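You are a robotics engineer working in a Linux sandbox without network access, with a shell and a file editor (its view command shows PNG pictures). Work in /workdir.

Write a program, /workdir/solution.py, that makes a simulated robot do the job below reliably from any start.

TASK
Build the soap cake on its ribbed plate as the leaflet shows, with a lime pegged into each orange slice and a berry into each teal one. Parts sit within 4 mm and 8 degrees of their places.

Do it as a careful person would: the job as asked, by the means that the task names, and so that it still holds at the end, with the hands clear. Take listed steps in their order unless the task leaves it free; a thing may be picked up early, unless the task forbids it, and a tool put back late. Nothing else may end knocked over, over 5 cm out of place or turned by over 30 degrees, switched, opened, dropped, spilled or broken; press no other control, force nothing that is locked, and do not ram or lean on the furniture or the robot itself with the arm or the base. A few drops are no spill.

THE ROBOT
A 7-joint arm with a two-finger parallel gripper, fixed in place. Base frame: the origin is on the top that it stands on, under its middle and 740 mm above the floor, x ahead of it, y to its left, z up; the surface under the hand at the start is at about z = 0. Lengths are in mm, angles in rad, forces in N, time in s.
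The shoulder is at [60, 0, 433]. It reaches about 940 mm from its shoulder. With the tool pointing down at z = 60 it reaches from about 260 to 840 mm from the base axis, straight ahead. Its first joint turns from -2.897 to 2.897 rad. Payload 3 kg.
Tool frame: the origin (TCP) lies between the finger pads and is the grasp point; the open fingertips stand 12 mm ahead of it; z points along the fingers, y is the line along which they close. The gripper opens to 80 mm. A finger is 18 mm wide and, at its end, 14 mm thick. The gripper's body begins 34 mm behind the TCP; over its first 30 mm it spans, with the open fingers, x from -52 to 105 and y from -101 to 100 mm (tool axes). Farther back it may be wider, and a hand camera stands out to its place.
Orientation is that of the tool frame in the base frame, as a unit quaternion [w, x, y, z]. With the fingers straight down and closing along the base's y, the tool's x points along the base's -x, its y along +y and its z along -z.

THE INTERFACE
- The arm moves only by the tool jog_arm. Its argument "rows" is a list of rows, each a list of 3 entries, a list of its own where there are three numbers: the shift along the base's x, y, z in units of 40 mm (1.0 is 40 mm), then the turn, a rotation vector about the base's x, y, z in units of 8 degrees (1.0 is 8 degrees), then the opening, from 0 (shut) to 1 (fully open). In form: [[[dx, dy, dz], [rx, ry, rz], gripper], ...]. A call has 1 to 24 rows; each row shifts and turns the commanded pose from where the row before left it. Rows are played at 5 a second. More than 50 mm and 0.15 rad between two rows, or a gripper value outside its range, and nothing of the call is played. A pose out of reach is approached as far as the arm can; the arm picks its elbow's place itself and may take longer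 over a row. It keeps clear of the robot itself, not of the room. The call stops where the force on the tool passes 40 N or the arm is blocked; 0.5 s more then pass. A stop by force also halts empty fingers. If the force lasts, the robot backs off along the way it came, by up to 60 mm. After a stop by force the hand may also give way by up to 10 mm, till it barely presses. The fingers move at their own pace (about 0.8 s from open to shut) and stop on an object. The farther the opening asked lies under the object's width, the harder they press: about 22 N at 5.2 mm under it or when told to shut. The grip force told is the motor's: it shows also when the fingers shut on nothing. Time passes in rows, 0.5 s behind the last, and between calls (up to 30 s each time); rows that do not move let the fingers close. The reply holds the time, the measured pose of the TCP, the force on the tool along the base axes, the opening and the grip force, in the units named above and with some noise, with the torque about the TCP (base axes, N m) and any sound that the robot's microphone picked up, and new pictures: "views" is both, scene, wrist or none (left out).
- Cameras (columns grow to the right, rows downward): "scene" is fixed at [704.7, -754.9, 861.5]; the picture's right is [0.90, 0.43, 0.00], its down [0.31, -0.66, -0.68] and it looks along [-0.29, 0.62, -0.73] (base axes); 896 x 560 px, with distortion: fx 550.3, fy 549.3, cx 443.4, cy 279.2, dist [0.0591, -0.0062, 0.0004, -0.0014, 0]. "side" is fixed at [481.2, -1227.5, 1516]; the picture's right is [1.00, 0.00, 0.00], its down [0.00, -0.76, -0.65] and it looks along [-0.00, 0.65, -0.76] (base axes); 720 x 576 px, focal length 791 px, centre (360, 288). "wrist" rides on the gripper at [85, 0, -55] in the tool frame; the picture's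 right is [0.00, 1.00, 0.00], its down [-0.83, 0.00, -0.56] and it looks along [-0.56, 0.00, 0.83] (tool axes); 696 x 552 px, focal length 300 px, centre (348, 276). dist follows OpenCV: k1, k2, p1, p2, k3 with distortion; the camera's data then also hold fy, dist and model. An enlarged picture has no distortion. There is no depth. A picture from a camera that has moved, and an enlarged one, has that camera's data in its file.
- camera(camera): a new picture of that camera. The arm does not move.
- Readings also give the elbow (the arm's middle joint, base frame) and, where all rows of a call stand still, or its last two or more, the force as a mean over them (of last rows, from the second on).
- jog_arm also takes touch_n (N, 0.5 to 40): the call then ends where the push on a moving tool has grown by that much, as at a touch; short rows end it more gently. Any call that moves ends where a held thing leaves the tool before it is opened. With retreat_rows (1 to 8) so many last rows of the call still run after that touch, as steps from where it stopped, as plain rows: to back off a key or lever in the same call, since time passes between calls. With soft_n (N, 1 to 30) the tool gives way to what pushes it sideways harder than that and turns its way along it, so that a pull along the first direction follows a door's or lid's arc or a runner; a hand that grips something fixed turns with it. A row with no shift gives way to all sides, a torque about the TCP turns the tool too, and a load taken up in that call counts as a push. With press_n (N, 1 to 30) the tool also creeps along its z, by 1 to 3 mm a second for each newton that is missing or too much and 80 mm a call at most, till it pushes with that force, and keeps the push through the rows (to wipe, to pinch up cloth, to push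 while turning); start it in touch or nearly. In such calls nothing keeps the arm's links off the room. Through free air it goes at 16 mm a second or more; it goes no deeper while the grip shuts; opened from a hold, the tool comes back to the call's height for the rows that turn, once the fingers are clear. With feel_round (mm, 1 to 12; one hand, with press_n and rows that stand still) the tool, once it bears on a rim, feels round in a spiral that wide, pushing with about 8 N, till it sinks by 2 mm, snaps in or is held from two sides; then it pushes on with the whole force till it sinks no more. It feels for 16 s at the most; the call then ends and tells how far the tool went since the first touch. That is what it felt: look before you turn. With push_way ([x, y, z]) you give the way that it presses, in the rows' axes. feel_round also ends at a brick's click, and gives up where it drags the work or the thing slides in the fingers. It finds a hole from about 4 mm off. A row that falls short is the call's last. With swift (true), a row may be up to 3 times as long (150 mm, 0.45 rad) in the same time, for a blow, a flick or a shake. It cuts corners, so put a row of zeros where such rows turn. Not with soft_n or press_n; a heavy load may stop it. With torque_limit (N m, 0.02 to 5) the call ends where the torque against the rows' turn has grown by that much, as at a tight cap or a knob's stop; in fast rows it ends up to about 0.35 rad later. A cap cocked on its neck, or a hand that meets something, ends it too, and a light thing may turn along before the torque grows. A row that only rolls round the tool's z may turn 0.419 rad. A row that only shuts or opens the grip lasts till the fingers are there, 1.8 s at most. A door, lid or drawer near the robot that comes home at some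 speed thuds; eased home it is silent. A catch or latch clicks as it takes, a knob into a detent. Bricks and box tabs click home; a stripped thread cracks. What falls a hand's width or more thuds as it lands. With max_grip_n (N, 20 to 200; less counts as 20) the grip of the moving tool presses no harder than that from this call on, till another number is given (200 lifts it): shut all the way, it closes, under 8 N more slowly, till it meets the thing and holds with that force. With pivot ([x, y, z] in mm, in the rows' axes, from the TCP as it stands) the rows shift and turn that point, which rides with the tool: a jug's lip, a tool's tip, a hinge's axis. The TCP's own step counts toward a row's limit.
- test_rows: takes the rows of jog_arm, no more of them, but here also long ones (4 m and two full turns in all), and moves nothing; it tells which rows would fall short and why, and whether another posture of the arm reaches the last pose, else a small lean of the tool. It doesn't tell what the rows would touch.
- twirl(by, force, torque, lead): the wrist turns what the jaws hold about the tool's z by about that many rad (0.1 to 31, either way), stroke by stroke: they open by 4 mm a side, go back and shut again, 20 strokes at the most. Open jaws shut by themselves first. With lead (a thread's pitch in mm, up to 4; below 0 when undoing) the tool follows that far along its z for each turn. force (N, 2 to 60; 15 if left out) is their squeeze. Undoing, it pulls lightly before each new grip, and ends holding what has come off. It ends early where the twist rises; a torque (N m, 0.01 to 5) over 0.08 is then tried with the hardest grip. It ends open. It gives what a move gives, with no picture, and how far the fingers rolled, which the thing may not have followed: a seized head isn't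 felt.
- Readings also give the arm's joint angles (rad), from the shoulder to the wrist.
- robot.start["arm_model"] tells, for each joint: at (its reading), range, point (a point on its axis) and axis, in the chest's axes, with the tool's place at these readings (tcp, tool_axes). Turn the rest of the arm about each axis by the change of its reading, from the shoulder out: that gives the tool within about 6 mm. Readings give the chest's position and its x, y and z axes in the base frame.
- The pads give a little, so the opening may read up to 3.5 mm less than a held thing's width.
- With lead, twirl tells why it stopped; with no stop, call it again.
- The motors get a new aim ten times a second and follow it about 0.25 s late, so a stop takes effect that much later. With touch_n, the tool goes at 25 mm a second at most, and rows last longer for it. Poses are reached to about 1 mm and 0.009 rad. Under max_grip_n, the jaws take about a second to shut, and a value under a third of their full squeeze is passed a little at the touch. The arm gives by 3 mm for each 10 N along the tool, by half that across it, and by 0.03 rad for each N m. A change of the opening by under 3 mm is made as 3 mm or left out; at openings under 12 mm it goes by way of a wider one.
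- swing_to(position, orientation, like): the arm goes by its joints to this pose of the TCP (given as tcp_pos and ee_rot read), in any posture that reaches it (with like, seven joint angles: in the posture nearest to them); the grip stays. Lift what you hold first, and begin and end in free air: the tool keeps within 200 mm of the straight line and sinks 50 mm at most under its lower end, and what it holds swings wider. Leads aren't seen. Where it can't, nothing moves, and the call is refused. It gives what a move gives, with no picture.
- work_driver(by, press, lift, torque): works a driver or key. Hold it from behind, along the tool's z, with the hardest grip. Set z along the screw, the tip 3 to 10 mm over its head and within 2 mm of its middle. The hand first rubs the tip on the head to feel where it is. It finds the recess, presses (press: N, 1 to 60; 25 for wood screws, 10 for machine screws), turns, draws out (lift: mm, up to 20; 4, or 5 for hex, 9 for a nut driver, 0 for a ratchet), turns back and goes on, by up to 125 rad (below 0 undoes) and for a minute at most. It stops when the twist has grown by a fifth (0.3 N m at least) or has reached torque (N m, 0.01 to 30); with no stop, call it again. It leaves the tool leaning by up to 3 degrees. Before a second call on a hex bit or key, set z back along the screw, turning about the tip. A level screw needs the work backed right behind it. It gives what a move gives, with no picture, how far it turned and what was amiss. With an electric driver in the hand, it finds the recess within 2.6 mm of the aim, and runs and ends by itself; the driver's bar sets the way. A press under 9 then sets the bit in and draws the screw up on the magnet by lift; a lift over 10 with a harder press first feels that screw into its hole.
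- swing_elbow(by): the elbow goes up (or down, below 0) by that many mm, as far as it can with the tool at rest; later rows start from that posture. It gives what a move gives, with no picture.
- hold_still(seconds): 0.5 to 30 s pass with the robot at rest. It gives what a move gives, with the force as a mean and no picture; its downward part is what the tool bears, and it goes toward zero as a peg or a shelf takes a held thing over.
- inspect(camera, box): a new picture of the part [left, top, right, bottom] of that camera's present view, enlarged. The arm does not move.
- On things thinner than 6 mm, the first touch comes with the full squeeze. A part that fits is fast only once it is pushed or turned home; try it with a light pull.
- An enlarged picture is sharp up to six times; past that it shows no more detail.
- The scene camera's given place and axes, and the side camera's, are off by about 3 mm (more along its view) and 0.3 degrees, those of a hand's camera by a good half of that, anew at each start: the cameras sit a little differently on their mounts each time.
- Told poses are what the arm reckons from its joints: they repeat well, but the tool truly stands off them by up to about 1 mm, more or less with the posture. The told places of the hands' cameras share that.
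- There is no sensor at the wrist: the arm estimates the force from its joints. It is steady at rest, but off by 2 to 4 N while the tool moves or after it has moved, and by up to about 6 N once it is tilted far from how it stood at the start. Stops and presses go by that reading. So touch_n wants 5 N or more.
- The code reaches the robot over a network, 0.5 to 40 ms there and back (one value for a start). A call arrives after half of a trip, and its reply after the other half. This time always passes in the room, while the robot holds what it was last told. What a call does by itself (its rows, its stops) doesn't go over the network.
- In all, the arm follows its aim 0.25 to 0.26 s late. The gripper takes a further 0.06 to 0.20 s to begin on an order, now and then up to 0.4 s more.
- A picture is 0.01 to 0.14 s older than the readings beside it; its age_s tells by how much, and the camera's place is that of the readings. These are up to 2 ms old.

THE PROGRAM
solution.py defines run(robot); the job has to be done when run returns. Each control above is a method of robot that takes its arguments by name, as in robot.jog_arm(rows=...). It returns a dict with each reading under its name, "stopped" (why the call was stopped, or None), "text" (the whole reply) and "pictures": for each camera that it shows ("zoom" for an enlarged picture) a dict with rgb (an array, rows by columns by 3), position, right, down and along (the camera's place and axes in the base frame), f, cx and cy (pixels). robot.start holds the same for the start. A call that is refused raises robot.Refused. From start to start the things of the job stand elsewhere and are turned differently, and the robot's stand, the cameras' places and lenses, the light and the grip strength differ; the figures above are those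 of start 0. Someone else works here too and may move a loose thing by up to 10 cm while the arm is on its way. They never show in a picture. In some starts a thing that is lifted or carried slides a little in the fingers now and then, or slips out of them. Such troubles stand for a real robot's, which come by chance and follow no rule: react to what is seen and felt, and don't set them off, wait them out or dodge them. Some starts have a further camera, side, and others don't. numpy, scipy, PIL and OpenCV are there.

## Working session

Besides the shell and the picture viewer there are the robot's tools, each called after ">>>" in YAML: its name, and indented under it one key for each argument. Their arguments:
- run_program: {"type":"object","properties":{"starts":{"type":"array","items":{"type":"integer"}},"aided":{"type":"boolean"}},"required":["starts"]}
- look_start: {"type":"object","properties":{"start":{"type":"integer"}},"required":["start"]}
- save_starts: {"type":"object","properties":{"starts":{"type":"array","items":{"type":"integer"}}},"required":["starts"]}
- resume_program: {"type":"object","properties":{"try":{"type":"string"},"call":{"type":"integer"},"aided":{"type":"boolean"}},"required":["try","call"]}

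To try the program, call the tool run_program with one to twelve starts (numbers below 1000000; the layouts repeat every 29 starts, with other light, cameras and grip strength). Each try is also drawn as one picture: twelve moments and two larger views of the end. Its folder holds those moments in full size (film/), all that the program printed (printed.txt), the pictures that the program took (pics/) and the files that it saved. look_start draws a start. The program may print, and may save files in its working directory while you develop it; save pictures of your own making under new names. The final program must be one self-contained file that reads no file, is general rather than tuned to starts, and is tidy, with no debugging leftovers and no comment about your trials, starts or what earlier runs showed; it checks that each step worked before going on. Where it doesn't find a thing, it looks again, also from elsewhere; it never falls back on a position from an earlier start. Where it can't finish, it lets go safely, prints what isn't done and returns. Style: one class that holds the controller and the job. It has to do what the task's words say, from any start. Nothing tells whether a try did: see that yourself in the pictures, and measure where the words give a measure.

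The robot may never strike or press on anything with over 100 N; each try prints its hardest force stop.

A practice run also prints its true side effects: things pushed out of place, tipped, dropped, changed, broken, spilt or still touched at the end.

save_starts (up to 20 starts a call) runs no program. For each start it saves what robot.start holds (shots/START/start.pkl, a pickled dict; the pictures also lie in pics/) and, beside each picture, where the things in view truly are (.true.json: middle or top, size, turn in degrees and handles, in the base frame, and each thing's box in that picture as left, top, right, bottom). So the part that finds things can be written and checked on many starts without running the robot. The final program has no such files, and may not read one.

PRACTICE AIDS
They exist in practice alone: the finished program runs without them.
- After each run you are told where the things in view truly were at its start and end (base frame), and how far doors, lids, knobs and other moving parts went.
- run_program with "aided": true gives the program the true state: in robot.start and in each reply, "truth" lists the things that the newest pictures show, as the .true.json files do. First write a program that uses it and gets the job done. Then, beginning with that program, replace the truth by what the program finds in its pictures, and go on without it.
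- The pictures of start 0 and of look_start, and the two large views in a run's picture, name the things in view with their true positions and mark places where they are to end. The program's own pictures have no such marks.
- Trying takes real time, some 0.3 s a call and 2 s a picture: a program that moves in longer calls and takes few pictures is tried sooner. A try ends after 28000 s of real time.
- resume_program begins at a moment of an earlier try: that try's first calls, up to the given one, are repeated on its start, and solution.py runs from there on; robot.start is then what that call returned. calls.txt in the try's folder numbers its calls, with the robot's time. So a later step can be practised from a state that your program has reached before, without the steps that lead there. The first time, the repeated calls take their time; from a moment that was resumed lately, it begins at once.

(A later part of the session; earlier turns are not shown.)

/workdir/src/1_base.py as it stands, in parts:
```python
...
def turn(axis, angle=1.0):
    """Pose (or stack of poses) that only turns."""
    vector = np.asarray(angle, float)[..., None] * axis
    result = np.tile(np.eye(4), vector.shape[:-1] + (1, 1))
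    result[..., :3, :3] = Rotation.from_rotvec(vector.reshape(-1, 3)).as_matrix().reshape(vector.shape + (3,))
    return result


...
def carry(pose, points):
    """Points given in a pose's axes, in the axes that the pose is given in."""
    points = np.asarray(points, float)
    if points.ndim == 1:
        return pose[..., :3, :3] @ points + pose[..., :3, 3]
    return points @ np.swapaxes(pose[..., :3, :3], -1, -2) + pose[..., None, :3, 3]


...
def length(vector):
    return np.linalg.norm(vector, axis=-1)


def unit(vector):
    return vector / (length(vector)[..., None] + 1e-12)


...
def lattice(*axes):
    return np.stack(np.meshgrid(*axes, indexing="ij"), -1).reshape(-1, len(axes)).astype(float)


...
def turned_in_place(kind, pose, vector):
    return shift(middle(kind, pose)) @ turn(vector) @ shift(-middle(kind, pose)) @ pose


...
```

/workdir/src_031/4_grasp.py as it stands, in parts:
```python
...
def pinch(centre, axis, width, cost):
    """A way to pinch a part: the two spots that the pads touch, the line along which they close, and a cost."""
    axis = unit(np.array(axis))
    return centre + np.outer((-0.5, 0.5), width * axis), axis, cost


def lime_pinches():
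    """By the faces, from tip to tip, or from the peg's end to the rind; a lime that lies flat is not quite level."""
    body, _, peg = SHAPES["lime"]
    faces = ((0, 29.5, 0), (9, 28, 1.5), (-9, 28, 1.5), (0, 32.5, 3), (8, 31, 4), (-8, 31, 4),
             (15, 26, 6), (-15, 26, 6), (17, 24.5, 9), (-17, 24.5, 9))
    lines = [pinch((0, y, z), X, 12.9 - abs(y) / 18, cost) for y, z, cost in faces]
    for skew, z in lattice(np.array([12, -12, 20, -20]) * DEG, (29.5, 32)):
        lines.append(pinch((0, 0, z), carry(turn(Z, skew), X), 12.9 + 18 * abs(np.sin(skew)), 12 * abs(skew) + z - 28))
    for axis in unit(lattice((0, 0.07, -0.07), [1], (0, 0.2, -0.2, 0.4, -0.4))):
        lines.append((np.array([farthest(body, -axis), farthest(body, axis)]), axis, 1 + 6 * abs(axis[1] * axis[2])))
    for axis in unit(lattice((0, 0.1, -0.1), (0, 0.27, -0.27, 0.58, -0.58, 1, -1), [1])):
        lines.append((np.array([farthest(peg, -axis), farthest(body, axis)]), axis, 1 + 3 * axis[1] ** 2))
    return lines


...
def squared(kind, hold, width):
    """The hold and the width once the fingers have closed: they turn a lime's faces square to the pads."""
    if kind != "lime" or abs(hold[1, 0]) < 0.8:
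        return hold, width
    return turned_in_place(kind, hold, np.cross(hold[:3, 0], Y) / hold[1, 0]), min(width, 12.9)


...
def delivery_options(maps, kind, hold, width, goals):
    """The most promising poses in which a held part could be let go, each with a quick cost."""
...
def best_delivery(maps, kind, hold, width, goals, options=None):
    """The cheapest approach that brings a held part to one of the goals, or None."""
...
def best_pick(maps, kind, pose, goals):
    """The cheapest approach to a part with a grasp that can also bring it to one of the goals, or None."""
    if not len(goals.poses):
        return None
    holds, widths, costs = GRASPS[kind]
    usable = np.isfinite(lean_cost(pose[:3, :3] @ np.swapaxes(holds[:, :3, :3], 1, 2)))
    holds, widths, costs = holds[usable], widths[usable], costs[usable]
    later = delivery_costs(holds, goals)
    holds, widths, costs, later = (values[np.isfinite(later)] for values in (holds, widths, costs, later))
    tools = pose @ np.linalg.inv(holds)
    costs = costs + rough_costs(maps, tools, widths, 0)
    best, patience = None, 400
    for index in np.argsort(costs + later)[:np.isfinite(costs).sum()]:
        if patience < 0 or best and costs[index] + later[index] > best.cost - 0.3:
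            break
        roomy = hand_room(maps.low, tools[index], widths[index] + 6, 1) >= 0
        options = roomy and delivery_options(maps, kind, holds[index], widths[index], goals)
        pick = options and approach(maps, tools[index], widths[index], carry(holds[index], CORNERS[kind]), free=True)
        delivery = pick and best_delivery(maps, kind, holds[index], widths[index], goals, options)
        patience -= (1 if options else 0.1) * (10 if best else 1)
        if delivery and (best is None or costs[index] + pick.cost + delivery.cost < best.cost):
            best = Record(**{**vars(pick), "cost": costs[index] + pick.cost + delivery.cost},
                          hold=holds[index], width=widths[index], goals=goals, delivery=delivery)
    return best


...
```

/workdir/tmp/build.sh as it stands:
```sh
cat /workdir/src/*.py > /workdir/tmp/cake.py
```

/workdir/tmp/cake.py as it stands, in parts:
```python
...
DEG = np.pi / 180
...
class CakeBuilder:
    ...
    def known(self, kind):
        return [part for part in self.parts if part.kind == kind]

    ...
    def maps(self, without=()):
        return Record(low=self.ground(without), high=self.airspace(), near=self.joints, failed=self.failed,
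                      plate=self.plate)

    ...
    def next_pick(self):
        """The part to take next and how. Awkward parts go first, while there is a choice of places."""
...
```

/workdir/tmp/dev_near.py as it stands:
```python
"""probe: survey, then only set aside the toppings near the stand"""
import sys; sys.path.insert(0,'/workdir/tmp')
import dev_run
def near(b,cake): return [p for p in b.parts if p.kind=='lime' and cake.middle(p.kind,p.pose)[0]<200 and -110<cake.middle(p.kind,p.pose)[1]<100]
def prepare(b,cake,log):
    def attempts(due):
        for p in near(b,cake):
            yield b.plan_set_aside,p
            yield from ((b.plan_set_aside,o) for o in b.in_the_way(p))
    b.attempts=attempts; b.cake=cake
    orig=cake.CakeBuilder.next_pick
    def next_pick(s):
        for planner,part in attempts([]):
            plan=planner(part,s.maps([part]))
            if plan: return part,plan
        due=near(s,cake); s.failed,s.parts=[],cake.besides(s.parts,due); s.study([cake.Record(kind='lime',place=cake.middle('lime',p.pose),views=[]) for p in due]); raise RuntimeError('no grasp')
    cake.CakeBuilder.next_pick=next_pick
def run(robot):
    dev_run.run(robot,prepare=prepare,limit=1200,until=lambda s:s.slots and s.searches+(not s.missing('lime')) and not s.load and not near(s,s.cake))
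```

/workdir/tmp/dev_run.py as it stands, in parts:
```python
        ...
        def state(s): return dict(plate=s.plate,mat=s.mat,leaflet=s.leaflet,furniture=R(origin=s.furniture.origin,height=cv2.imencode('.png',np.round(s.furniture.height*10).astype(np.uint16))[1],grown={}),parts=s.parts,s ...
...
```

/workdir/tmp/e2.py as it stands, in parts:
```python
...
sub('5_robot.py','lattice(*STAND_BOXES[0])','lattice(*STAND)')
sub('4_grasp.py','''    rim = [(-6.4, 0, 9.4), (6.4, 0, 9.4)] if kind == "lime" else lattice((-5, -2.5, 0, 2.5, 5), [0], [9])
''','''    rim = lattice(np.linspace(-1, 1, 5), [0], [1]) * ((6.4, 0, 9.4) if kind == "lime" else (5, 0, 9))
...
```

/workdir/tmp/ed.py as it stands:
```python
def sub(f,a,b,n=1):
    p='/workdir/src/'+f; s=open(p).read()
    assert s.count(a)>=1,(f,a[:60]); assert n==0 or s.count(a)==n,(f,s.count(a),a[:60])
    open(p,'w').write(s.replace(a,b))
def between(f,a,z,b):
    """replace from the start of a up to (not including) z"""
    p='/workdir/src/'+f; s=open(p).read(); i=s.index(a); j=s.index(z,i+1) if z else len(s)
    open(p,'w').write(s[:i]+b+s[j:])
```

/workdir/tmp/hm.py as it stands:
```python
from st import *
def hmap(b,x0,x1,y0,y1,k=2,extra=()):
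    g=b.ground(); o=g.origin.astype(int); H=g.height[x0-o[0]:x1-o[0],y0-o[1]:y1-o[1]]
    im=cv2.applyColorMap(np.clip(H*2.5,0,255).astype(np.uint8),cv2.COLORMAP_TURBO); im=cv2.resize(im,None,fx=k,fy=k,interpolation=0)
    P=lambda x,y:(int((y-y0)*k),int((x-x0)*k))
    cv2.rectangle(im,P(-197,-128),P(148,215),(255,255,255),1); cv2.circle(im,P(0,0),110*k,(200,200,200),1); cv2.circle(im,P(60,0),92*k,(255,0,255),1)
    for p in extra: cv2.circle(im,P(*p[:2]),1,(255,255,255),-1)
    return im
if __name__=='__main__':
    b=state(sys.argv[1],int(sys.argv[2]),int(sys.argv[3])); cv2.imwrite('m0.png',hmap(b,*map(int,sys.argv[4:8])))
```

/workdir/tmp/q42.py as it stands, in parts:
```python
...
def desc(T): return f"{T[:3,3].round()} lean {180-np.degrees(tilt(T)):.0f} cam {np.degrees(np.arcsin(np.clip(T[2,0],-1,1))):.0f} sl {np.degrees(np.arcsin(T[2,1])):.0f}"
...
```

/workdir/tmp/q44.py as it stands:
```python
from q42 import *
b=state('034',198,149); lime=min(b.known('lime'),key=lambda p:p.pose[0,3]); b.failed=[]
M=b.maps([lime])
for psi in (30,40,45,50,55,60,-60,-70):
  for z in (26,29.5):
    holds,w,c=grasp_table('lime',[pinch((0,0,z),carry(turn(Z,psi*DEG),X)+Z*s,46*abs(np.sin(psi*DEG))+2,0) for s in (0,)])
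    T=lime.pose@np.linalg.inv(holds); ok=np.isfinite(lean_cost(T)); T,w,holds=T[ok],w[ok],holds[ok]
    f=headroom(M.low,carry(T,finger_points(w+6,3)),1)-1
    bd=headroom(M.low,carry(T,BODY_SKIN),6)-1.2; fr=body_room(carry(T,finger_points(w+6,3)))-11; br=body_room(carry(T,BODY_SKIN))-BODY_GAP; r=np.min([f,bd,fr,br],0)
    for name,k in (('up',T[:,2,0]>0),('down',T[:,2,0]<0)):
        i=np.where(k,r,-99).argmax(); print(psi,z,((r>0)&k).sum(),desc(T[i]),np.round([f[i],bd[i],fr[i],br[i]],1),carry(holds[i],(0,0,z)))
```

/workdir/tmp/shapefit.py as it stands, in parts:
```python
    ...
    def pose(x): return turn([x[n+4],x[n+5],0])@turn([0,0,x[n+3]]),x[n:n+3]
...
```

```bash
cd /workdir; cat src/5_robot.py
```

```text
# ---------------------------------------------------------------- the controller

class CakeBuilder:
    """Drives the arm and does the job. A RuntimeError is a setback: the step is given up and planned anew."""

    def __init__(self, robot):
        self.robot, self.reading = robot, robot.start
        self.command = 80.0
        self.gains, self.correction = 1.0, np.eye(4)
        self.mount = np.linalg.inv(self.tool) @ make_view(robot.start["pictures"]["wrist"]).told
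        self.plate = self.mat = self.leaflet = self.furniture = self.load = None
        self.parts, self.slots, self.failed = [], [], []
        self.searches, self.unsure = 0, False

    # ------------------------------------------------------------ moving

    @property
    def tool(self):
        w, x, y, z = self.reading["ee_rot"]
        return frame(*Rotation.from_quat([x, y, z, w]).as_matrix().T, self.reading["tcp_pos"])

    @property
    def joints(self):
        return np.array(self.reading["joint angles"])

    def rest(self, seconds=0.5):
        self.reading = self.robot.hold_still(seconds=seconds)

        self.command = float(np.clip(opening, 0, 80))
        self.reading = self.robot.jog_arm(rows=[[[0, 0, 0], [0, 0, 0], self.command / 80]], max_grip_n=GRIP_FORCE)

    def rows_to(self, goal, step):
        move, twist = goal[:3, 3] - self.tool[:3, 3], turn_between(self.tool, goal)
        count = int(np.ceil(max(length(move) / step, length(twist) / 0.1, 1)))
        return [[(move / count / 40).tolist(), (twist / count / (8 * DEG)).tolist(), self.command / 80]] * count

    def glide(self, goal, step=30.0, **guard):
        """Moves straight to a pose by so many mm a row. False if the move was stopped on the way."""
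        rows = self.rows_to(goal, step)
        for first in range(0, len(rows), 24):
            self.reading = self.robot.jog_arm(rows=rows[first:first + 24], **guard)
            if self.reading["stopped"]:
                return False
        return True

    def swing(self, joints, splits=3):
        """Goes to a near posture by the joints; a stretch that is refused is halved, and at last taken straight.

        False if the arm was stopped or has strayed from its way.
        """
        tool = arm_frames(joints)[2]
        x, y, z, w = Rotation.from_matrix(tool[:3, :3]).as_quat()
        try:
            self.reading = self.robot.swing_to(position=tool[:3, 3].tolist(), orientation=[w, x, y, z],
                                               like=joints.tolist())
        except self.robot.Refused:
            if splits:
                return self.swing((self.joints + joints) / 2, splits - 1) and self.swing(joints, splits - 1)
            self.glide(tool, 12)
        return not self.reading["stopped"] and np.abs(self.joints - joints).max() < 0.2

    def load_lost(self):
        return "left the tool" in (self.reading["stopped"] or "")

    def ground(self, without=()):
        """Height map of the furniture and the known parts."""
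        return with_parts(self.furniture, besides(self.parts, without))

    def airspace(self):
        """Height map that the travelling arm stays over: it also clears the stand and parts not yet found."""
        ground = self.ground()
        np.maximum(ground.height, TRAVEL_FLOOR, out=ground.height)
        paint(ground, lattice(*STAND))
        return ground

    def carried_points(self):
        return hand_points(self.reading["width"], carry(self.load.hold, CORNERS[self.load.kind]) if self.load else [])

    def rise(self, airspace, points):
        """Lifts the hand clear of everything on the table: plumb or, where the arm cannot do that, aslant."""
        away = unit((self.tool[:3, 3] - SHOULDER) * [1, 1, 0])
        for slant, bearing in np.r_[[(0, 0)], lattice((0.3, 0.7, 1.5), (0, 0.8, -0.8, np.pi)), [(0, 0)] * 2]:
            lift = TRAVEL_GAP - headroom(airspace, carry(self.tool, points), TRAVEL_MARGIN)
            if lift < 3:
                return
            move = min(lift, 300) * (Z + slant * carry(turn(Z, bearing), away))
            tools = shift(np.linspace(0, 1, 30)[:, None] ** 2 * move) @ self.tool
            room = headroom(self.ground(), carry(tools, points), 2) if slant else [0]
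            if min(room) >= min(room[0], FINGER_GAP) and not self.glide(tools[-1]) and self.load:
                raise RuntimeError(self.reading["stopped"])
        if lift > TRAVEL_GAP:
            raise RuntimeError("the hand cannot rise")

    def follow(self, way):
        """Swings through postures in short stretches, till the arm strays. From a bump it backs off and up."""
        for first, last in zip([self.joints] + way, way):
            count = int(np.ceil(max((np.abs(last - first) / LONGEST_SWING).max(), 0.1)))
            for joints in np.linspace(first, last, count + 1)[1:]:
                start = self.joints
                on_course, reason = self.swing(joints), self.reading["stopped"]
                if reason and not self.load_lost() and self.swing(start):
                    self.withdraw(Z * HOVER)
                if reason:
                    raise RuntimeError(reason)
                if not on_course:
                    return

    def travel(self, joints):
        """Rises, then swings to a posture by a way that stays clear; where the arm strays, the way is planned anew."""
        airspace, points, goal = self.airspace(), self.carried_points(), arm_frames(joints)[2]
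        for _ in range(4):
            self.rise(airspace, points)
            way = clear_way(airspace, self.joints, joints, points)
            if way is None:
                break
            self.follow(way)
            if length((self.tool - goal)[:3, 3]) < 10 and length(turn_between(self.tool, goal)) < 0.1:
                return
        raise RuntimeError("no clear way for the arm")

    # ------------------------------------------------------------ looking

    def view_of(self, reply, name):
        view = make_view(reply["pictures"][name], self.gains)
        view.camera, view.tool = view.told @ self.correction, view.told @ np.linalg.inv(self.mount)
        view.opening = self.reading["width"]
        return view

    def look(self):
        return self.view_of(self.robot.camera(camera="wrist"), "wrist")

    def zoom(self, place, half):
        """An enlarged view of so many mm round a place, or None if the place is out of the picture."""
        wrist = self.robot.start["pictures"]["wrist"]
        size = np.array(wrist["rgb"].shape[1::-1])
        local = carry(np.linalg.inv(self.tool @ self.mount @ self.correction), place)
        pixel = local[:2] / max(local[2], 1) * wrist["f"] + [wrist["cx"], wrist["cy"]]
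        if (pixel < 12).any() or (pixel > size - 12).any():
            return None
        reach = np.clip(wrist["f"] * half * length(local) / local[2] ** 2 / size[1], 1 / 12, 1 / 2) * size
        pixel = np.clip(pixel, reach, size - reach)
        box = np.r_[pixel - reach, pixel + reach].astype(int).tolist()
        return self.view_of(self.robot.inspect(camera="wrist", box=box), "zoom")

    def tour(self, target, count, distance, elevations=(45, 60, 75), spread=0.7):
        """Brings the camera to rest at up to count places round a target, spread apart, yielding at each."""
        ground, sight = self.airspace(), self.ground()
        azimuth, elevation, lean = lattice(steps(16), np.array(elevations) * DEG, (-0.3, 0, 0.3)).T
        cameras = (shift(target) @ turn(Z, azimuth) @ turn(Y, np.pi / 2 - elevation) @ shift(Z * distance)
                   @ turn(Y, -lean) @ turn(X, np.pi) @ turn(Z, np.pi / 2))
        tools, ways = cameras @ np.linalg.inv(self.mount), unit(cameras[:, :3, 3] - target)
        costs = 0.5 * (np.pi - tilt(tools)) + 0.3 * np.abs(lean)
        costs += [0 if in_sight(sight, target, eye) else 3 for eye in cameras[:, :3, 3]]
        costs[headroom(ground, carry(tools, self.carried_points()[::3]), TRAVEL_MARGIN) < 2 * TRAVEL_GAP] = np.inf
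        apart, failures = np.full(len(tools), spread), 0
        while count and failures < 4:
            turning = np.arccos(np.clip(((tools[:, :3, :3] * self.tool[:3, :3]).sum((1, 2)) - 1) / 2, -1, 1))
            total = costs - 3 * apart + 0.1 * turning + length(tools[:, :3, 3] - self.tool[:3, 3]) / 2000
            best = total.argmin()
            if not np.isfinite(total[best]):
                return
            costs[best], joints = np.inf, best_posture(ground, tools[best], self.joints)
            if joints is None or awkwardness(joints) > 2.5:
                continue
            try:
                self.travel(joints)
            except RuntimeError:
                failures += 1
                continue
            self.rest()
            yield
            apart, count = np.minimum(apart, np.arccos(np.clip(ways @ ways[best], -1, 1))), count - 1

    # ------------------------------------------------------------ surveying the table

    def locate_plate(self):
        """The plate's rough place, from the fixed cameras and the hand's, which looks round if need be."""
        views = [make_view(picture) for picture in self.robot.start["pictures"].values()]
        self.furniture = blank_ground((0, 0), LEAFLET_TOP)
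        centre = find_plate(views)
        for bearing in (0, 1, -1, 2, -2):
            if centre is None:
                for _ in self.tour(carry(turn(Z, bearing), 420 * X), 1, 480, (80,)):
                    centre = find_plate(views + [self.look()])
        if centre is None:
            raise RuntimeError("the plate is not to be seen")
        return centre

    def survey(self):
        """Finds the furniture, calibrates the hand camera on the plate and lays out the cake's places."""
        centre = self.locate_plate()
        wide, close = [], []
        for _ in self.tour(centre + Z * RIB_TOP, 4, 460, (68, 75), 0.6):
            wide.append(self.look())
            close.append(self.zoom(centre + Z * RIB_TOP, 130))
        centre = find_plate(wide) if len(wide) > 1 else None
        if centre is None:
            raise RuntimeError("the hand camera does not find the plate")
        self.gains = 205 / plate_colour(close, centre)
        for view in wide + close:
            view.image = np.minimum(view.image * self.gains, 255).astype(np.uint8)
        self.correction, centre = calibrate(close, centre)
        self.map_furniture(wide, centre)
        close += [self.zoom(centre + Z * RIB_TOP, 110) for _ in self.tour(centre + Z * RIB_TOP, 3, 230, (55, 70), 1.1)]
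        self.correction, centre = calibrate(close, centre)
        self.map_furniture(wide, centre)
        heading = rib_heading(close, centre)
        along_mat = np.arctan2(self.mat[1, 0], self.mat[0, 0])
        self.plate = shift(centre) @ turn(Z, heading + np.pi / 4 * np.round((along_mat - heading) / (np.pi / 4)))
        self.slots = cake_slots(self.plate)
        self.study(self.new_spots(wide, 0))

    def map_furniture(self, views, centre):
        """Puts the mat, the board, the plate, the leaflet and the wall behind it on the height map."""
        for view in views:
            view.camera = view.told @ self.correction
        dark = top_view(views, [-brightness(view) for view in views], centre, 560, 2, MAT_TOP)
        self.mat = find_rectangle(dark, MAT_SIZE, centre, 72)
        wood = top_view(views, [colour_mask(view, "wood") for view in views], centre, 560, 2, BOARD_TOP)
        on_mat = (np.abs(carry(np.linalg.inv(self.mat), wood.plane)[..., :2]) < np.array(MAT_SIZE) / 2).all(-1)
        thickest = cv2.GaussianBlur(wood.value * on_mat, (0, 0), 25).argmax()
        board = find_rectangle(wood, BOARD_SIZE, wood.plane.reshape(-1, 3)[thickest] * [1, 1, 0], 48)
        self.leaflet, sheet = leaflet_pieces(views)
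        self.furniture = blank_ground(centre, 0)
        for piece in sheet + [carry(self.mat, slab(MAT_SIZE, MAT_TOP)), carry(board, slab(BOARD_SIZE, BOARD_TOP))]:
            paint(self.furniture, piece)
        paint(self.furniture, centre + SHAPES["plate"][0])

    def known(self, kind):
        return [part for part in self.parts if part.kind == kind]

    def missing(self, kind):
        return sum(slot.kind == kind for slot in self.slots) - len(self.known(kind))

    def forget(self, part):
        self.parts = besides(self.parts, [part])

    def new_spots(self, views, spare):
        """Patches of the missing parts' colours that no known part accounts for."""
        spots = []
        for kind in filter(self.missing, RECIPE):
            places = find_spots([blanked(view, self.known(kind)) for view in views], kind, self.plate[:3, 3])
            places = [place for place in places if length(place - SHOULDER) < 1000 and self.leaflet @ [*place, 1] > 4]
            spots += [Record(kind=kind, place=place, views=[]) for place in places[:self.missing(kind) + spare]]
        return spots

    def study(self, spots):
        """Takes enlarged views of spots from several sides and adds the parts recognised there."""
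        pending = list(spots)
        while pending:
            first = min(pending, key=lambda spot: sum(min(length(spot.place - s.place), 250) for s in pending))
            sight = self.ground()
            for _ in self.tour(first.place, 3, 300):
                eye = (self.tool @ self.mount)[:3, 3]
                for spot in pending:
                    if spot is first or worth_a_view(spot, eye, sight):
                        view = self.zoom(spot.place, REACH[spot.kind] + 25)
                        if view and not behind_hand(view, spot.place + skin([(-15, 15)] * 3, 15)).any():
                            spot.views.append(view)
            pending = [spot for spot in pending if spot is not first and not well_seen(spot)]
        for spot in spots:
            if len(spot.views) > 1 and self.missing(spot.kind):
                views = [blanked(view, self.known(spot.kind)) for view in spot.views]
                pose, support = recognise(views, spot.kind, spot.place)
                if support > 0.45:
                    self.parts.append(Record(kind=spot.kind, pose=pose))

    def search(self, place):
        """Looks round a place, from three sides, for the parts that are missing."""
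        views = []
        for elevations in (((62, 76), (48, 62), (70, 85))[self.searches % 3], (35, 45)):
            views += [self.look() for _ in self.tour(place * [1, 1, 0] + 25 * Z, 3 - len(views), 400, elevations, 0.6)]
        self.searches += 1
        if len(views) > 1:
            self.study(self.new_spots(views, min(1 + self.searches // 3, 5)))

    def find_again(self, kind, place):
        """Looks for a part from several sides where it ought to be and, if it is not there, all round."""
        count = len(self.parts)
        self.study([Record(kind=kind, place=place, views=[])])
        if len(self.parts) == count:
            self.search(place)
```

```bash
cd /workdir; cat src/1_base.py | sed -n 1,285p
```

```text
"""Builds the soap cake: slices round the plate, the core in the middle, limes, berries and cream pegged on top.

The hand camera finds every part by fitting its known shape to coloured outlines. Grasps and moves are
planned against a height map of the table. Lengths are in mm, angles in rad, poses are 4 x 4 matrices.
"""
from contextlib import suppress
from itertools import chain
from types import SimpleNamespace as Record

import cv2
import numpy as np
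from scipy.optimize import least_squares
from scipy.spatial import ConvexHull
from scipy.spatial.transform import Rotation

X, Y, Z = np.eye(3)
DEG = np.pi / 180


# ---------------------------------------------------------------- geometry

def shift(vector):
    """Pose (or stack of poses) that only moves."""
    vector = np.asarray(vector, float)
    result = np.tile(np.eye(4), vector.shape[:-1] + (1, 1))
    result[..., :3, 3] = vector
    return result


def turn(axis, angle=1.0):
    """Pose (or stack of poses) that only turns."""
    vector = np.asarray(angle, float)[..., None] * axis
    result = np.tile(np.eye(4), vector.shape[:-1] + (1, 1))
    result[..., :3, :3] = Rotation.from_rotvec(vector.reshape(-1, 3)).as_matrix().reshape(vector.shape + (3,))
    return result


def frame(x, y, z, origin):
    result = shift(origin)
    u, _, v = np.linalg.svd(np.array([x, y, z], float).T)
    result[:3, :3] = u @ v
    return result


def carry(pose, points):
    """Points given in a pose's axes, in the axes that the pose is given in."""
    points = np.asarray(points, float)
    if points.ndim == 1:
        return pose[..., :3, :3] @ points + pose[..., :3, 3]
    return points @ np.swapaxes(pose[..., :3, :3], -1, -2) + pose[..., None, :3, 3]


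def turn_between(start, end):
    return Rotation.from_matrix(end[:3, :3] @ start[:3, :3].T).as_rotvec()


def tilt(pose):
    return np.arccos(np.clip(pose[..., 2, 2], -1, 1))


def length(vector):
    return np.linalg.norm(vector, axis=-1)


def unit(vector):
    return vector / (length(vector)[..., None] + 1e-12)


def steps(count):
    return np.arange(count) * 2 * np.pi / count


def ring(radius, z, count):
    return np.c_[radius * np.cos(steps(count)), radius * np.sin(steps(count)), np.full(count, z)]


def lathe(profile, count=24):
    return np.concatenate([ring(radius, z, count) for radius, z in profile])


def lattice(*axes):
    return np.stack(np.meshgrid(*axes, indexing="ij"), -1).reshape(-1, len(axes)).astype(float)


def skin(box, spacing):
    """Points on the faces of a box, given as its ranges along x, y and z."""
    points = lattice(*[np.linspace(low, high, int(np.ceil((high - low) / spacing)) + 1) for low, high in box])
    return points[(np.isclose(points, points.min(0)) | np.isclose(points, points.max(0))).any(1)]


# ---------------------------------------------------------------- the things

MAT_SIZE, MAT_TOP = (836, 330), 9.0
BOARD_SIZE, BOARD_TOP = (210, 162), 25.0
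PLATE_FLOOR, RIB_TOP = 25.0, 27.7
SLICE_HEIGHT, SLICE_RADIUS, SLICE_HOLE = 40.0, 56.0, 2.6
CORE_HEIGHT, CORE_RADIUS = 57.7, 27.15
PEG_LENGTH, HOLE_RADIUS = 12.0, 3.7
RECIPE = ("orange", "teal", "core", "lime", "berry", "cream")
SLICES, TOPPINGS, ROUND = ("orange", "teal"), ("lime", "berry", "cream"), ("core", "berry", "cream")


def slice_shape():
    angles = np.linspace(-1, 1, 9) * np.arcsin(29.5 / 80.5)
    rim = np.r_[[[-26.4, -10.05], [-26.4, 10.05]], np.c_[80.5 * np.cos(angles) - 54.25, 80.5 * np.sin(angles)]]
    return [np.concatenate([np.c_[rim, np.full(len(rim), z)] for z in (0.2, SLICE_HEIGHT - 0.2)])]


def lime_shape():
    a = np.linspace(0, np.pi, 21)
    faces = [np.c_[side * (0.1 + 6.35 * np.sin(a) ** 1.16), 23.05 * np.cos(a), 12.6 + height * np.sin(a)]
             for side, height in ((-1, 19.05), (0, 19.65), (1, 19.05))]
    return [np.concatenate(faces), lathe([(7.2, 12.4), (7.2, 14.3)], 16), peg_shape(2.75)]


def peg_shape(radius):
    return lathe([(radius - 0.8, 0.1), (radius, 1.3), (radius, 13)], 12)


# A shape is a list of convex pieces. Its origin is under its middle; a slice's x points to its wide end.
SHAPES = {
    "orange": slice_shape(),
    "teal": slice_shape(),
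    "core": [lathe([(CORE_RADIUS, 0.2), (CORE_RADIUS, CORE_HEIGHT - 0.2)], 48)],
    "lime": lime_shape(),
    "berry": [lathe([(4.7, 11.6), (7.4, 13.1), (9.6, 15.6), (9.9, 19.6), (9.9, 24.1), (9.2, 28.1), (5.5, 33.1)]),
              peg_shape(2.5)],
    "cream": [lathe([(13.3, 12), (15.3, 14), (16.5, 17), (16.4, 21), (12.7, 29), (0.5, 43)]), peg_shape(2.7)],
    "plate": [lathe([(93.8, 27.1), (93.8, 29.3)], 64)],
}
CORNERS = {kind: np.concatenate(pieces) for kind, pieces in SHAPES.items()}
MIDDLE = {kind: (points.min(0) + points.max(0)) / 2 for kind, points in CORNERS.items()}
REACH = {kind: length(CORNERS[kind] - MIDDLE[kind]).max() for kind in SHAPES}
HOLES = {"orange": (SLICE_HOLE, 0, SLICE_HEIGHT), "teal": (SLICE_HOLE, 0, SLICE_HEIGHT), "core": (0, 0, CORE_HEIGHT)}
# The ways in which a kind can rest on a flat top, upright first.
SLICE_RESTS = [np.eye(4), turn(Y, 90 * DEG), turn(Y, -90 * DEG), turn(X, 90 * DEG) @ turn(Z, 22.5 * DEG)]
RESTS = {
    "orange": SLICE_RESTS,
    "teal": SLICE_RESTS,
    "core": [np.eye(4), turn(Y, 90 * DEG)],
    "lime": [np.eye(4), turn(Y, 94 * DEG) @ turn(Z, 4 * DEG), turn(Y, 125 * DEG), turn(Y, np.pi)],
    "berry": [np.eye(4), turn(Y, 65 * DEG), turn(Y, 90 * DEG), turn(Y, np.pi)],
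    "cream": [np.eye(4), turn(Y, 48 * DEG), turn(Y, 128 * DEG)],
}
# Hue from and to (degrees), saturation from and to, least brightness; after white balance.
COLOURS = {
    "orange": (24, 42, 0.57, 1.1, 0.12),
    "teal": (158, 186, 0.36, 1.1, 0.07),
    "core": (325, 372, 0.17, 0.46, 0.2),
    "lime": (88, 148, 0.27, 1.1, 0.1),
    "berry": (335, 370, 0.47, 1.1, 0.08),
    "cream": (15, 75, 0.08, 0.34, 0.15),
    "wood": (24, 44, 0.24, 0.57, 0.2),
    "plate": (0, 360, -1, 0.15, 0.5),
}


def middle(kind, pose):
    return carry(pose, MIDDLE[kind])


def turned_in_place(kind, pose, vector):
    return shift(middle(kind, pose)) @ turn(vector) @ shift(-middle(kind, pose)) @ pose


def besides(things, others):
    return [thing for thing in things if all(thing is not other for other in others)]


def distance_between(kind, one, other):
    """The farthest that any point of a part moves from one pose to the other."""
    return length(carry(one, CORNERS[kind]) - carry(other, CORNERS[kind])).max()


# ---------------------------------------------------------------- the robot

SHOULDER = np.array([60.0, 0, 433])
# The joints' ranges, cut down so that the arm does not lean far back, fold right up or flip its wrist.
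LIMITS = np.array([[-2.862, 2.862], [-0.95, 1.727], [-2.862, 2.862], [0.105, 3.0],
                   [-2.25, 2.25], [-0.575, 3.124], [-3.647, 2.076]])
# The robot stands on a slab that overhangs its foot. Its column is given by heights and the radii kept free there.
STAND = np.array([(-197, 148), (-128, 215), (65, 98)])
COLUMN = ((65, 98, 170, 260), (55, 92, 82, 93))
BODY_GAP, FINGER_BODY_GAP, HOUSING_GAP = 4.4, 11, 136
PAD_MIDDLE, PAD_REACH = 3.5 * Z, (6.7, 9.8)
# Boxes in the tool frame; a finger's y counts from its pad's face.
FINGER_BOXES = (((-9, 9), (0, 14), (-5, 12)), ((-10, 10), (3, 20), (-13, -5)), ((-10.5, 10.5), (7, 26), (-34, -13)))
BODY_BOXES = (((-19, 19), (-102, 102), (-50, -34)), ((-27, 27), (-102, 102), (-105, -50)),
              ((-52, -20), (-16, 16), (-82, -45)), ((-42, 42), (-88, 105), (-160, -105)))
# The camera and its stalk: middle, pitch and half sizes.
CAMERA_BOXES = (((92.3, 0, -65.8), -34 * DEG, (13, 13, 12)), ((57, 0, -84), -20 * DEG, (29, 6, 6)))
WRIST_BALLS = (((0, 0, 0), 62), ((0, 75, 0), 55), ((0, -75, 0), 55),
               ((-88, 0, -42), 56), ((-88, 0, 0), 58), ((-88, 0, 50), 50))
FINGER_SKIN = np.concatenate([skin(box, 4.5) for box in FINGER_BOXES])
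BODY_SKIN = np.concatenate([skin(box, 14) for box in BODY_BOXES]
                           + [carry(shift(centre) @ turn(Y, pitch), skin(np.outer(half, (-1, 1)), 13))
                              for centre, pitch, half in CAMERA_BOXES])
BOWL = lathe([(np.cos(a), -np.sin(a)) for a in np.arange(0, 91, 15) * DEG], 20)


def finger_points(opening, stride=1):
    one = FINGER_SKIN[::stride] + Y * np.asarray(opening)[..., None, None] / 2
    return np.concatenate([one, one * [1, -1, 1]], -2)


def upright_axes(tool):
    """Axes with z up and y along the line on which the fingers close."""
    return frame(np.cross(tool[:3, 1], Z), tool[:3, 1], Z, (0, 0, 0))


def hand_points(width, load):
    """The hand and the points of its load, in the tool frame."""
    return np.concatenate([BODY_SKIN, finger_points(width, 3), np.reshape(load, (-1, 3))])


def arm_frames(joints):
    """The frames of the elbow, the wrist and the tool at these joint angles."""
    q = np.moveaxis(np.asarray(joints, float), -1, 0)
    elbow = shift(SHOULDER) @ turn(Z, q[0]) @ turn(Y, q[1]) @ turn(Z, q[2]) @ shift([82.5, 0, 316]) @ turn(Y, q[3])
    wrist = elbow @ shift([-82.5, 0, 384]) @ turn(Z, q[4]) @ turn(Y, q[5])
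    return elbow, wrist, wrist @ shift([-88, 0, 207]) @ turn(Z, q[6])


def arm_points(joints):
    """The undersides of balls that wrap the forearm and the wrist."""
    elbow, wrist, _ = arm_frames(joints)
    balls = [(carry(wrist, centre), radius) for centre, radius in WRIST_BALLS]
    balls += [(carry(elbow, (-82.5, 0, z)), 85) for z in (60, 170, 280)]
    return np.concatenate([centre[..., None, :] + radius * BOWL for centre, radius in balls], -2)


def body_room(points):
    """How far, up to 40 mm, the nearest of the points (the last axis but one) lies from the robot's own body."""
    room, near = np.full(points.shape[:-1], 40.0), points[..., 0] < STAND[0, 1] + 45
    points = points[near]
    column = np.hypot(length(points[:, :2] - SHOULDER[:2]), np.maximum(points[:, 2] - SHOULDER[2], 0))
    room[near] = np.minimum(column - np.interp(points[:, 2], *COLUMN), length(points - np.clip(points, *STAND.T)))
    return np.minimum(room.min(-1), 40)


def hand_body_room(tools, opening, stride=1):
    """How much farther the hand stays from the robot's own body than it has to."""
    return np.minimum(body_room(carry(tools, finger_points(opening, stride))) - FINGER_BODY_GAP,
                      body_room(carry(tools, BODY_SKIN[::2 * stride - 1])) - BODY_GAP)


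def arm_body_room(joints):
    """The room to spare between the arm and the robot's body, and between the wrist's housing and the shoulder's."""
    housing = carry(turn(Z, -joints[..., 0]) @ shift(-SHOULDER) @ arm_frames(joints)[1], 100 * Y)
    return np.minimum(length(housing - np.clip(housing, -60 * Y, 80 * Y)) - HOUSING_GAP,
                      body_room(arm_points(joints)) - BODY_GAP)


def postures(tool):
    """Joint angles that reach a tool pose, for many settings of the last joint."""
    q7 = np.linspace(LIMITS[6, 0], LIMITS[6, 1], 300)
    wrist = tool @ turn(Z, -q7) @ shift([88, 0, -207])
    span = np.einsum("nji,nj->ni", wrist[:, :3, :3], wrist[:, :3, 3] - SHOULDER)
    upper, lower = np.hypot(82.5, 316), np.hypot(82.5, 384)
    bend = ((span ** 2).sum(1) - upper ** 2 - lower ** 2) / (2 * upper * lower)
    q4 = np.arccos(np.clip(bend, -1, 1)) + np.arctan2(82.5, 316) + np.arctan2(82.5, 384)
    across, along = 82.5 * np.cos(q4) - 316 * np.sin(q4) - 82.5, 82.5 * np.sin(q4) + 316 * np.cos(q4) + 384
    sine = -span[:, 1] / across
    valid = (np.abs(bend) < 0.9995) & (np.abs(sine) < 1)
    if not valid.any():
        return np.empty((0, 7))
    q5 = np.arcsin(sine[valid])
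    q5, twice = np.r_[q5, np.copysign(np.pi, q5) - q5], np.tile(np.flatnonzero(valid), 2)
    q7, wrist, span, q4, across, along = (a[twice] for a in (q7, wrist, span, q4, across, along))
    q6 = np.arctan2(across * np.cos(q5), along) - np.arctan2(span[:, 0], span[:, 2])
    q6 = (q6 + 1.8) % (2 * np.pi) - 1.8
    top = wrist @ turn(Y, -q6) @ turn(Z, -q5) @ turn(Y, -q4)
    found = np.concatenate([np.c_[np.arctan2(side * top[:, 1, 2], side * top[:, 0, 2]), side * tilt(top),
                                  np.arctan2(side * top[:, 2, 1], -side * top[:, 2, 0]), q4, q5, q6, q7]
                            for side in (1, -1)])
    return found[((found > LIMITS[:, 0] + 0.04) & (found < LIMITS[:, 1] - 0.04)).all(1)]


def awkwardness(joints):
    """Low for postures with the elbow up, the wrist straight and every joint away from its limits."""
    room = np.minimum(joints - LIMITS[:, 0], LIMITS[:, 1] - joints)
    return (0.5 * joints[..., 2] ** 2 + 0.15 * joints[..., 4] ** 2 + 20 * (np.maximum(0, 0.3 - room) ** 2).sum(-1)
            + 8 * np.maximum(0, 0.9 - joints[..., 3]) ** 2 + 4 * np.maximum(0, np.abs(joints[..., 4]) - 1.35))
```

```bash
cd /workdir/tmp; cat q42.py | head -20; python q44.py; python hm.py 034 198 149 130 300 -60 60
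```

```text
from st import *
import time
def desc(T): return f"{T[:3,3].round()} lean {180-np.degrees(tilt(T)):.0f} cam {np.degrees(np.arcsin(np.clip(T[2,0],-1,1))):.0f} sl {np.degrees(np.arcsin(T[2,1])):.0f}"
if __name__=='__main__':
  for dx in (0,8,15,22,30,40):
    b=state('034',198,149); H=b.furniture.height; m=np.abs(H-25)<.2; m&=cv2.morphologyEx(m.astype(np.uint8),cv2.MORPH_OPEN,np.ones((9,9)))>0; H[m]=9; H[np.roll(m,dx,0)]=25
    lime=min(b.known('lime'),key=lambda p:p.pose[0,3]); b.failed=[]; b.parts=[p for p in b.parts if not(p.kind=='berry' and p.pose[0,3]<200)]
    for f in (b.plan_onto_cake,b.plan_set_aside):
        t=time.time(); p=f(lime,b.maps([lime])); print(dx,f.__name__,p and (round(p.cost,1),p.width,p.opening,carry(p.hold,(0,0,12.6)),desc(p.tool),p.way[-1],p.delivery.goal[:3,3]),round(time.time()-t),flush=True)
30 26 0 [173. -13.  36.] lean 52 cam 52 sl -0 [-4.2 -3.8 -3.4 -4.4] [ 5. -0.  8.]
30 26 0 [174. -14.  39.] lean 37 cam -37 sl 0 [-2.1 -7.4 -7.  -4.4] [-6.4  0.   9.4]
30 29.5 0 [173. -13.  39.] lean 55 cam 55 sl -0 [-0.9 -3.6 -3.9 -4.4] [ 5. -0.  8.]
30 29.5 0 [173. -12.  42.] lean 37 cam -37 sl 0 [ 1.2 -4.2 -8.4 -4.4] [-5.  0.  8.]
40 26 0 [171.  -9.  42.] lean 57 cam 57 sl -0 [ 8.6 -4.1 -3.4 -4.4] [-2.5  0.   8. ]
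40 26 0 [173. -10.  37.] lean 35 cam -35 sl 0 [-3.6 -4.3 -4.8 -4.6] [-5.  0.  6.]
40 29.5 0 [171.  -9.  42.] lean 57 cam 57 sl -0 [ 8.9 -3.8 -3.8 -4.4] [0. 0. 6.]
40 29.5 0 [172. -10.  39.] lean 35 cam -35 sl 0 [ 0.5 -2.8 -5.9 -5.7] [-5.   0.   3.5]
45 26 0 [169.  -7.  43.] lean 57 cam 57 sl -0 [ 9.6 -3.1 -4.2 -4.4] [-5.  0.  6.]
45 26 0 [173. -10.  37.] lean 35 cam -35 sl 0 [-0.1 -4.3 -2.8 -4.4] [-5. -0.  6.]
45 29.5 0 [172.  -9.  45.] lean 60 cam 60 sl -0 [11.6 -3.7 -3.8 -4.4] [-2.5  0.   8. ]
45 29.5 0 [176. -12.  42.] lean 37 cam -37 sl 0 [ 1.4 -3.9 -3.7 -4.4] [-6.4 -0.   9.4]
50 26 0 [171.  -8.  46.] lean 60 cam 60 sl -0 [12.2 -3.1 -1.6 -4.4] [-6.4 -0.   9.4]
50 26 0 [173.  -9.  37.] lean 35 cam -35 sl 0 [-0.1 -4.3 -1.  -4.4] [-5. -0.  6.]
50 29.5 0 [177. -11.  39.] lean 55 cam 55 sl -0 [-1.2 -4.   5.5 -2.8] [6.4 0.  9.4]
50 29.5 0 [175. -10.  42.] lean 37 cam -37 sl 0 [ 4.5 -4.2 -1.9 -4.4] [-5. -0.  8.]
55 26 3 [174.  -9.  41.] lean 52 cam 52 sl -0 [8.4 1.  3.9 1.2] [ 0.  -0.   9.4]
55 26 0 [169.  -7.  43.] lean 37 cam -37 sl 0 [15.7 -3.1 -4.  -4.4] [ 2.5 -0.   8. ]
55 29.5 10 [175.  -9.  42.] lean 52 cam 52 sl -0 [6.8 2.  5.1 3. ] [ 3.2 -0.   9.4]
55 29.5 0 [170.  -7.  47.] lean 40 cam -40 sl 0 [18.6 -4.3 -3.6 -4.4] [ 2.5 -0.   8. ]
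60 26 7 [171.  -7.  46.] lean 55 cam 55 sl -0 [15.5  3.   3.1  4.8] [-6.4 -0.   9.4]
60 26 1 [177.  -9.  40.] lean 32 cam -32 sl 0 [2.5 2.8 6.1 0.3] [-6.4 -0.   9.4]
60 29.5 23 [172.  -8.  47.] lean 55 cam 55 sl -0 [13.9  3.9  3.9  6.7] [-3.2  0.   9.4]
60 29.5 3 [177.  -9.  43.] lean 35 cam -35 sl 0 [5.4 1.2 6.3 2.3] [-6.4 -0.   9.4]
-60 26 0 [172.  -1.  35.] lean 53 cam 53 sl -0 [-5.4 -5.  -5.  -4.4] [ 5. -0.  6.]
-60 26 0 [170.  -3.  32.] lean 35 cam -35 sl 0 [-8.5 -4.9 -9.1 -9.8] [-5. -0.  0.]
-60 29.5 0 [169.  -4.  35.] lean 53 cam 53 sl -0 [-5.5 -5.2 -4.8 -4.6] [ 5. -0.  0.]
-60 29.5 0 [174.   1.  43.] lean 33 cam -33 sl 0 [  2.4   6.8 -11.  -10.7] [-6.4 -0.   9.4]
-70 26 0 [174.  -1.  37.] lean 50 cam 50 sl -0 [-3.9 -0.4 -3.  -4.4] [ 5. -0.  8.]
-70 26 0 [175.  -0.  39.] lean 35 cam -35 sl 0 [-1.6 -2.3 -6.5 -4.4] [-6.4 -0.   9.4]
-70 29.5 0 [174.  -1.  40.] lean 50 cam 50 sl -0 [-0.4  3.1 -4.  -4.4] [5. 0. 8.]
-70 29.5 0 [173.  -2.  41.] lean 38 cam -38 sl 0 [-0.4 -5.7 -7.9 -4.4] [-5. -0.  6.]
```

```bash
cd /workdir; rm -rf src_034; cp -r src src_034; cd tmp; python - <<'E'
from ed import *
sub('4_grasp.py','''    for axis in unit(lattice((0, 0.07, -0.07), [1], (0, 0.2, -0.2, 0.4, -0.4))):''','''    for skew in np.array([35, -35, 50, -50, 60, -60]) * DEG:
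        lines.append(pinch((0, 0, 28.5), carry(turn(Z, skew), X), 3 + 46 * abs(np.sin(skew)), 14))
    for axis in unit(lattice((0, 0.07, -0.07), [1], (0, 0.2, -0.2, 0.4, -0.4))):''')
sub('4_grasp.py','''    if kind != "lime" or abs(hold[1, 0]) < 0.8:
        return hold, width
    return turned_in_place(kind, hold, np.cross(hold[:3, 0], Y) / hold[1, 0]), min(width, 12.9)''','''    if kind != "lime" or abs(hold[1, 0]) < 0.3:
        return hold, width
    axis = np.cross(hold[:3, 0], Y) * np.sign(hold[1, 0])
    return turned_in_place(kind, hold, unit(axis) * np.arcsin(length(axis))), min(width, 12.9)''')
sub('4_grasp.py','''        options = roomy and delivery_options(maps, kind, holds[index], widths[index], goals)''','''        closed = squared(kind, holds[index], widths[index])
        options = roomy and delivery_options(maps, kind, *closed, goals)''')
sub('4_grasp.py','''best_delivery(maps, kind, holds[index], widths[index], goals, options)''','''best_delivery(maps, kind, *closed, goals, options)''')
E
sh build.sh; cat > q45.py <<'E'
from q42 import *
b=state('034',198,149); lime=min(b.known('lime'),key=lambda p:p.pose[0,3]); b.failed=[]
print(lime.pose.round(2))
for f in (b.plan_onto_cake,b.plan_set_aside):
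    t=time.time(); p=f(lime,b.maps([lime])); print(f.__name__,p and (round(p.cost,1),p.width,p.opening,carry(p.hold,(0,0,28.5)),desc(p.tool),p.way[-1],p.delivery.goal[:3,3]),round(time.time()-t),flush=True)
t=time.time(); part,p=b.next_pick(); print(part.kind,part.pose[:3,3],p.cost,desc(p.tool),time.time()-t)
E
python q45.py; grep -n "#149\|PICK" ../runs/034*198*/log.txt | head -30
```

```text
[[ -0.96   0.26  -0.   166.62]
 [ -0.26  -0.96   0.    -6.2 ]
 [ -0.     0.     1.     9.36]
 [  0.     0.     0.     1.  ]]
plan_onto_cake (np.float64(18.6), np.float64(42.8371685739985), np.float64(68.8371685739985), array([0., 0., 8.]), '[173.  -8.  43.] lean 52 cam 52 sl -0', array([ 74.16, -19.58,  90.24]), array([209.59, 190.25,  52.04])) 4
plan_set_aside (np.float64(17.8), np.float64(42.8371685739985), np.float64(68.8371685739985), array([ 0., -0.,  6.]), '[171.  -7.  42.] lean 52 cam 52 sl -0', array([ 74.16, -19.58,  90.24]), array([203. , 405. ,   8.9])) 2
lime [166.62  -6.2    9.36] 18.63571128862413 [173.  -8.  43.] lean 52 cam 52 sl -0 4.625900983810425
20:   105 PICK orange [467.7 531.   29.4] t0 h2 cost 0.7 w54/80 [478. 527.  37.] lean 0 cam -0 sl 0  -> [324. 190.  25.] t0 l0 1s #19 call 124
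28:   145 PICK orange [311.7 488.7  29.2] t0 h-6 cost 0.2 w53/79 [312. 489.  37.] lean 0 cam -0 sl -0  -> [268. 246.  25.] t0 l0 1s #24 call 151
36:   176 PICK orange [284.7 346.8  29.2] t0 h57 cost 0.4 w53/79 [284. 347.  37.] lean 8 cam 8 sl -0  -> [268. 134.  25.] t0 l8 2s #29 call 176
155:   281 PICK orange [307.7 338.4  29.1] t0 h106 cost 0.5 w53/79 [307. 338.  37.] lean 8 cam 8 sl -0  -> [268. 134.  25.] t0 l8 1s #34 call 385
163:   316 PICK orange [205.3 354.8  28.8] t0 h180 cost 2.0 w54/80 [196. 350.  37.] lean 15 cam 15 sl 0  -> [212. 190.  25.] t0 l15 1s #39 call 412
249:   419 PICK orange [197.5 357.1  29.3] t0 h-168 cost 1.5 w54/64 [187. 360.  37.] lean 11 cam 11 sl -0  -> [212. 190.  25.] t0 l11 1s #45 call 576
382:   524 PICK teal [316.3 631.6  24.6] t16 h-7 cost 0.8 w53/79 [316. 634.  32.] lean 16 cam 15 sl -6  -> [308. 230.  25.] t0 l0 2s #54 call 794
390:   566 PICK teal [171.9 592.6  29.1] t0 h-34 cost 0.9 w53/79 [172. 593.  37.] lean 0 cam -0 sl -0  -> [228. 230.  25.] t0 l0 2s #59 call 823
398:   602 PICK teal [432.4 402.2  29.2] t0 h-72 cost 1.1 w53/79 [432. 402.  46.] lean 0 cam 0 sl -0  -> [308. 151.  25.] t0 l0 1s #64 call 850
406:   637 PICK teal [174.5 436.9  29. ] t0 h2 cost 3.7 w53/79 [175. 438.  43.] lean 22 cam 22 sl -0  -> [228. 151.  25.] t0 l22 4s #69 call 876
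426:   700 PICK teal [200.9 522.6  29.3] t0 h8 cost 3.4 w53/79 [201. 524.  44.] lean 23 cam 23 sl -0  -> [228. 151.  25.] t0 l22 3s #73 call 934
464:   780 PICK core [387.2 535.1  37.9] t0 h-1 cost 0.3 w54/80 [388. 535.  64.] lean 7 cam 7 sl -0  -> [268. 190.  25.] t0 l7 4s #86 call 1014
501:   851 PICK lime [423.1 222.1  25.1] t0 h-179 cost 1.3 w13/21 [423. 222.  44.] lean 0 cam 0 sl 0  -> [327. 191.  52.] t0 l0 3s #100 call 1086
559:   938 PICK lime [391.2  65.1  25.5] t0 h-107 cost 0.2 w13/39 [391.  65.  42.] lean 0 cam -0 sl 0  -> [268. 249.  52.] t0 l0 1s #116 call 1196
600:  1017 PICK lime [ 257.1 -143.8   25.3] t0 h22 cost 0.7 w13/39 [ 257. -145.   42.] lean 15 cam 15 sl 0  -> [269. 131.  52.] t0 l15 4s #132 call 1279
609:  1052 PICK lime [268.2 130.2  83.9] t1 h-176 cost 1.8 w13/39 [268. 130. 103.] lean 4 cam 4 sl -1  -> [210. 190.  52.] t0 l5 2s #138 call 1307
612:  1063 PICK lime [268.7 126.4  83.9] t1 h-178 cost 1.2 w13/39 [268. 127. 101.] lean 17 cam 17 sl -1  -> [210. 190.  52.] t0 l17 4s #140 call 1313
835:  1311 CUT #149 6
```

```bash
cd /workdir; cat > solution.py <<'E'
import sys; sys.path.insert(0,'/workdir/tmp')
from dev_near import run
E
```

```text
(no output)
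```

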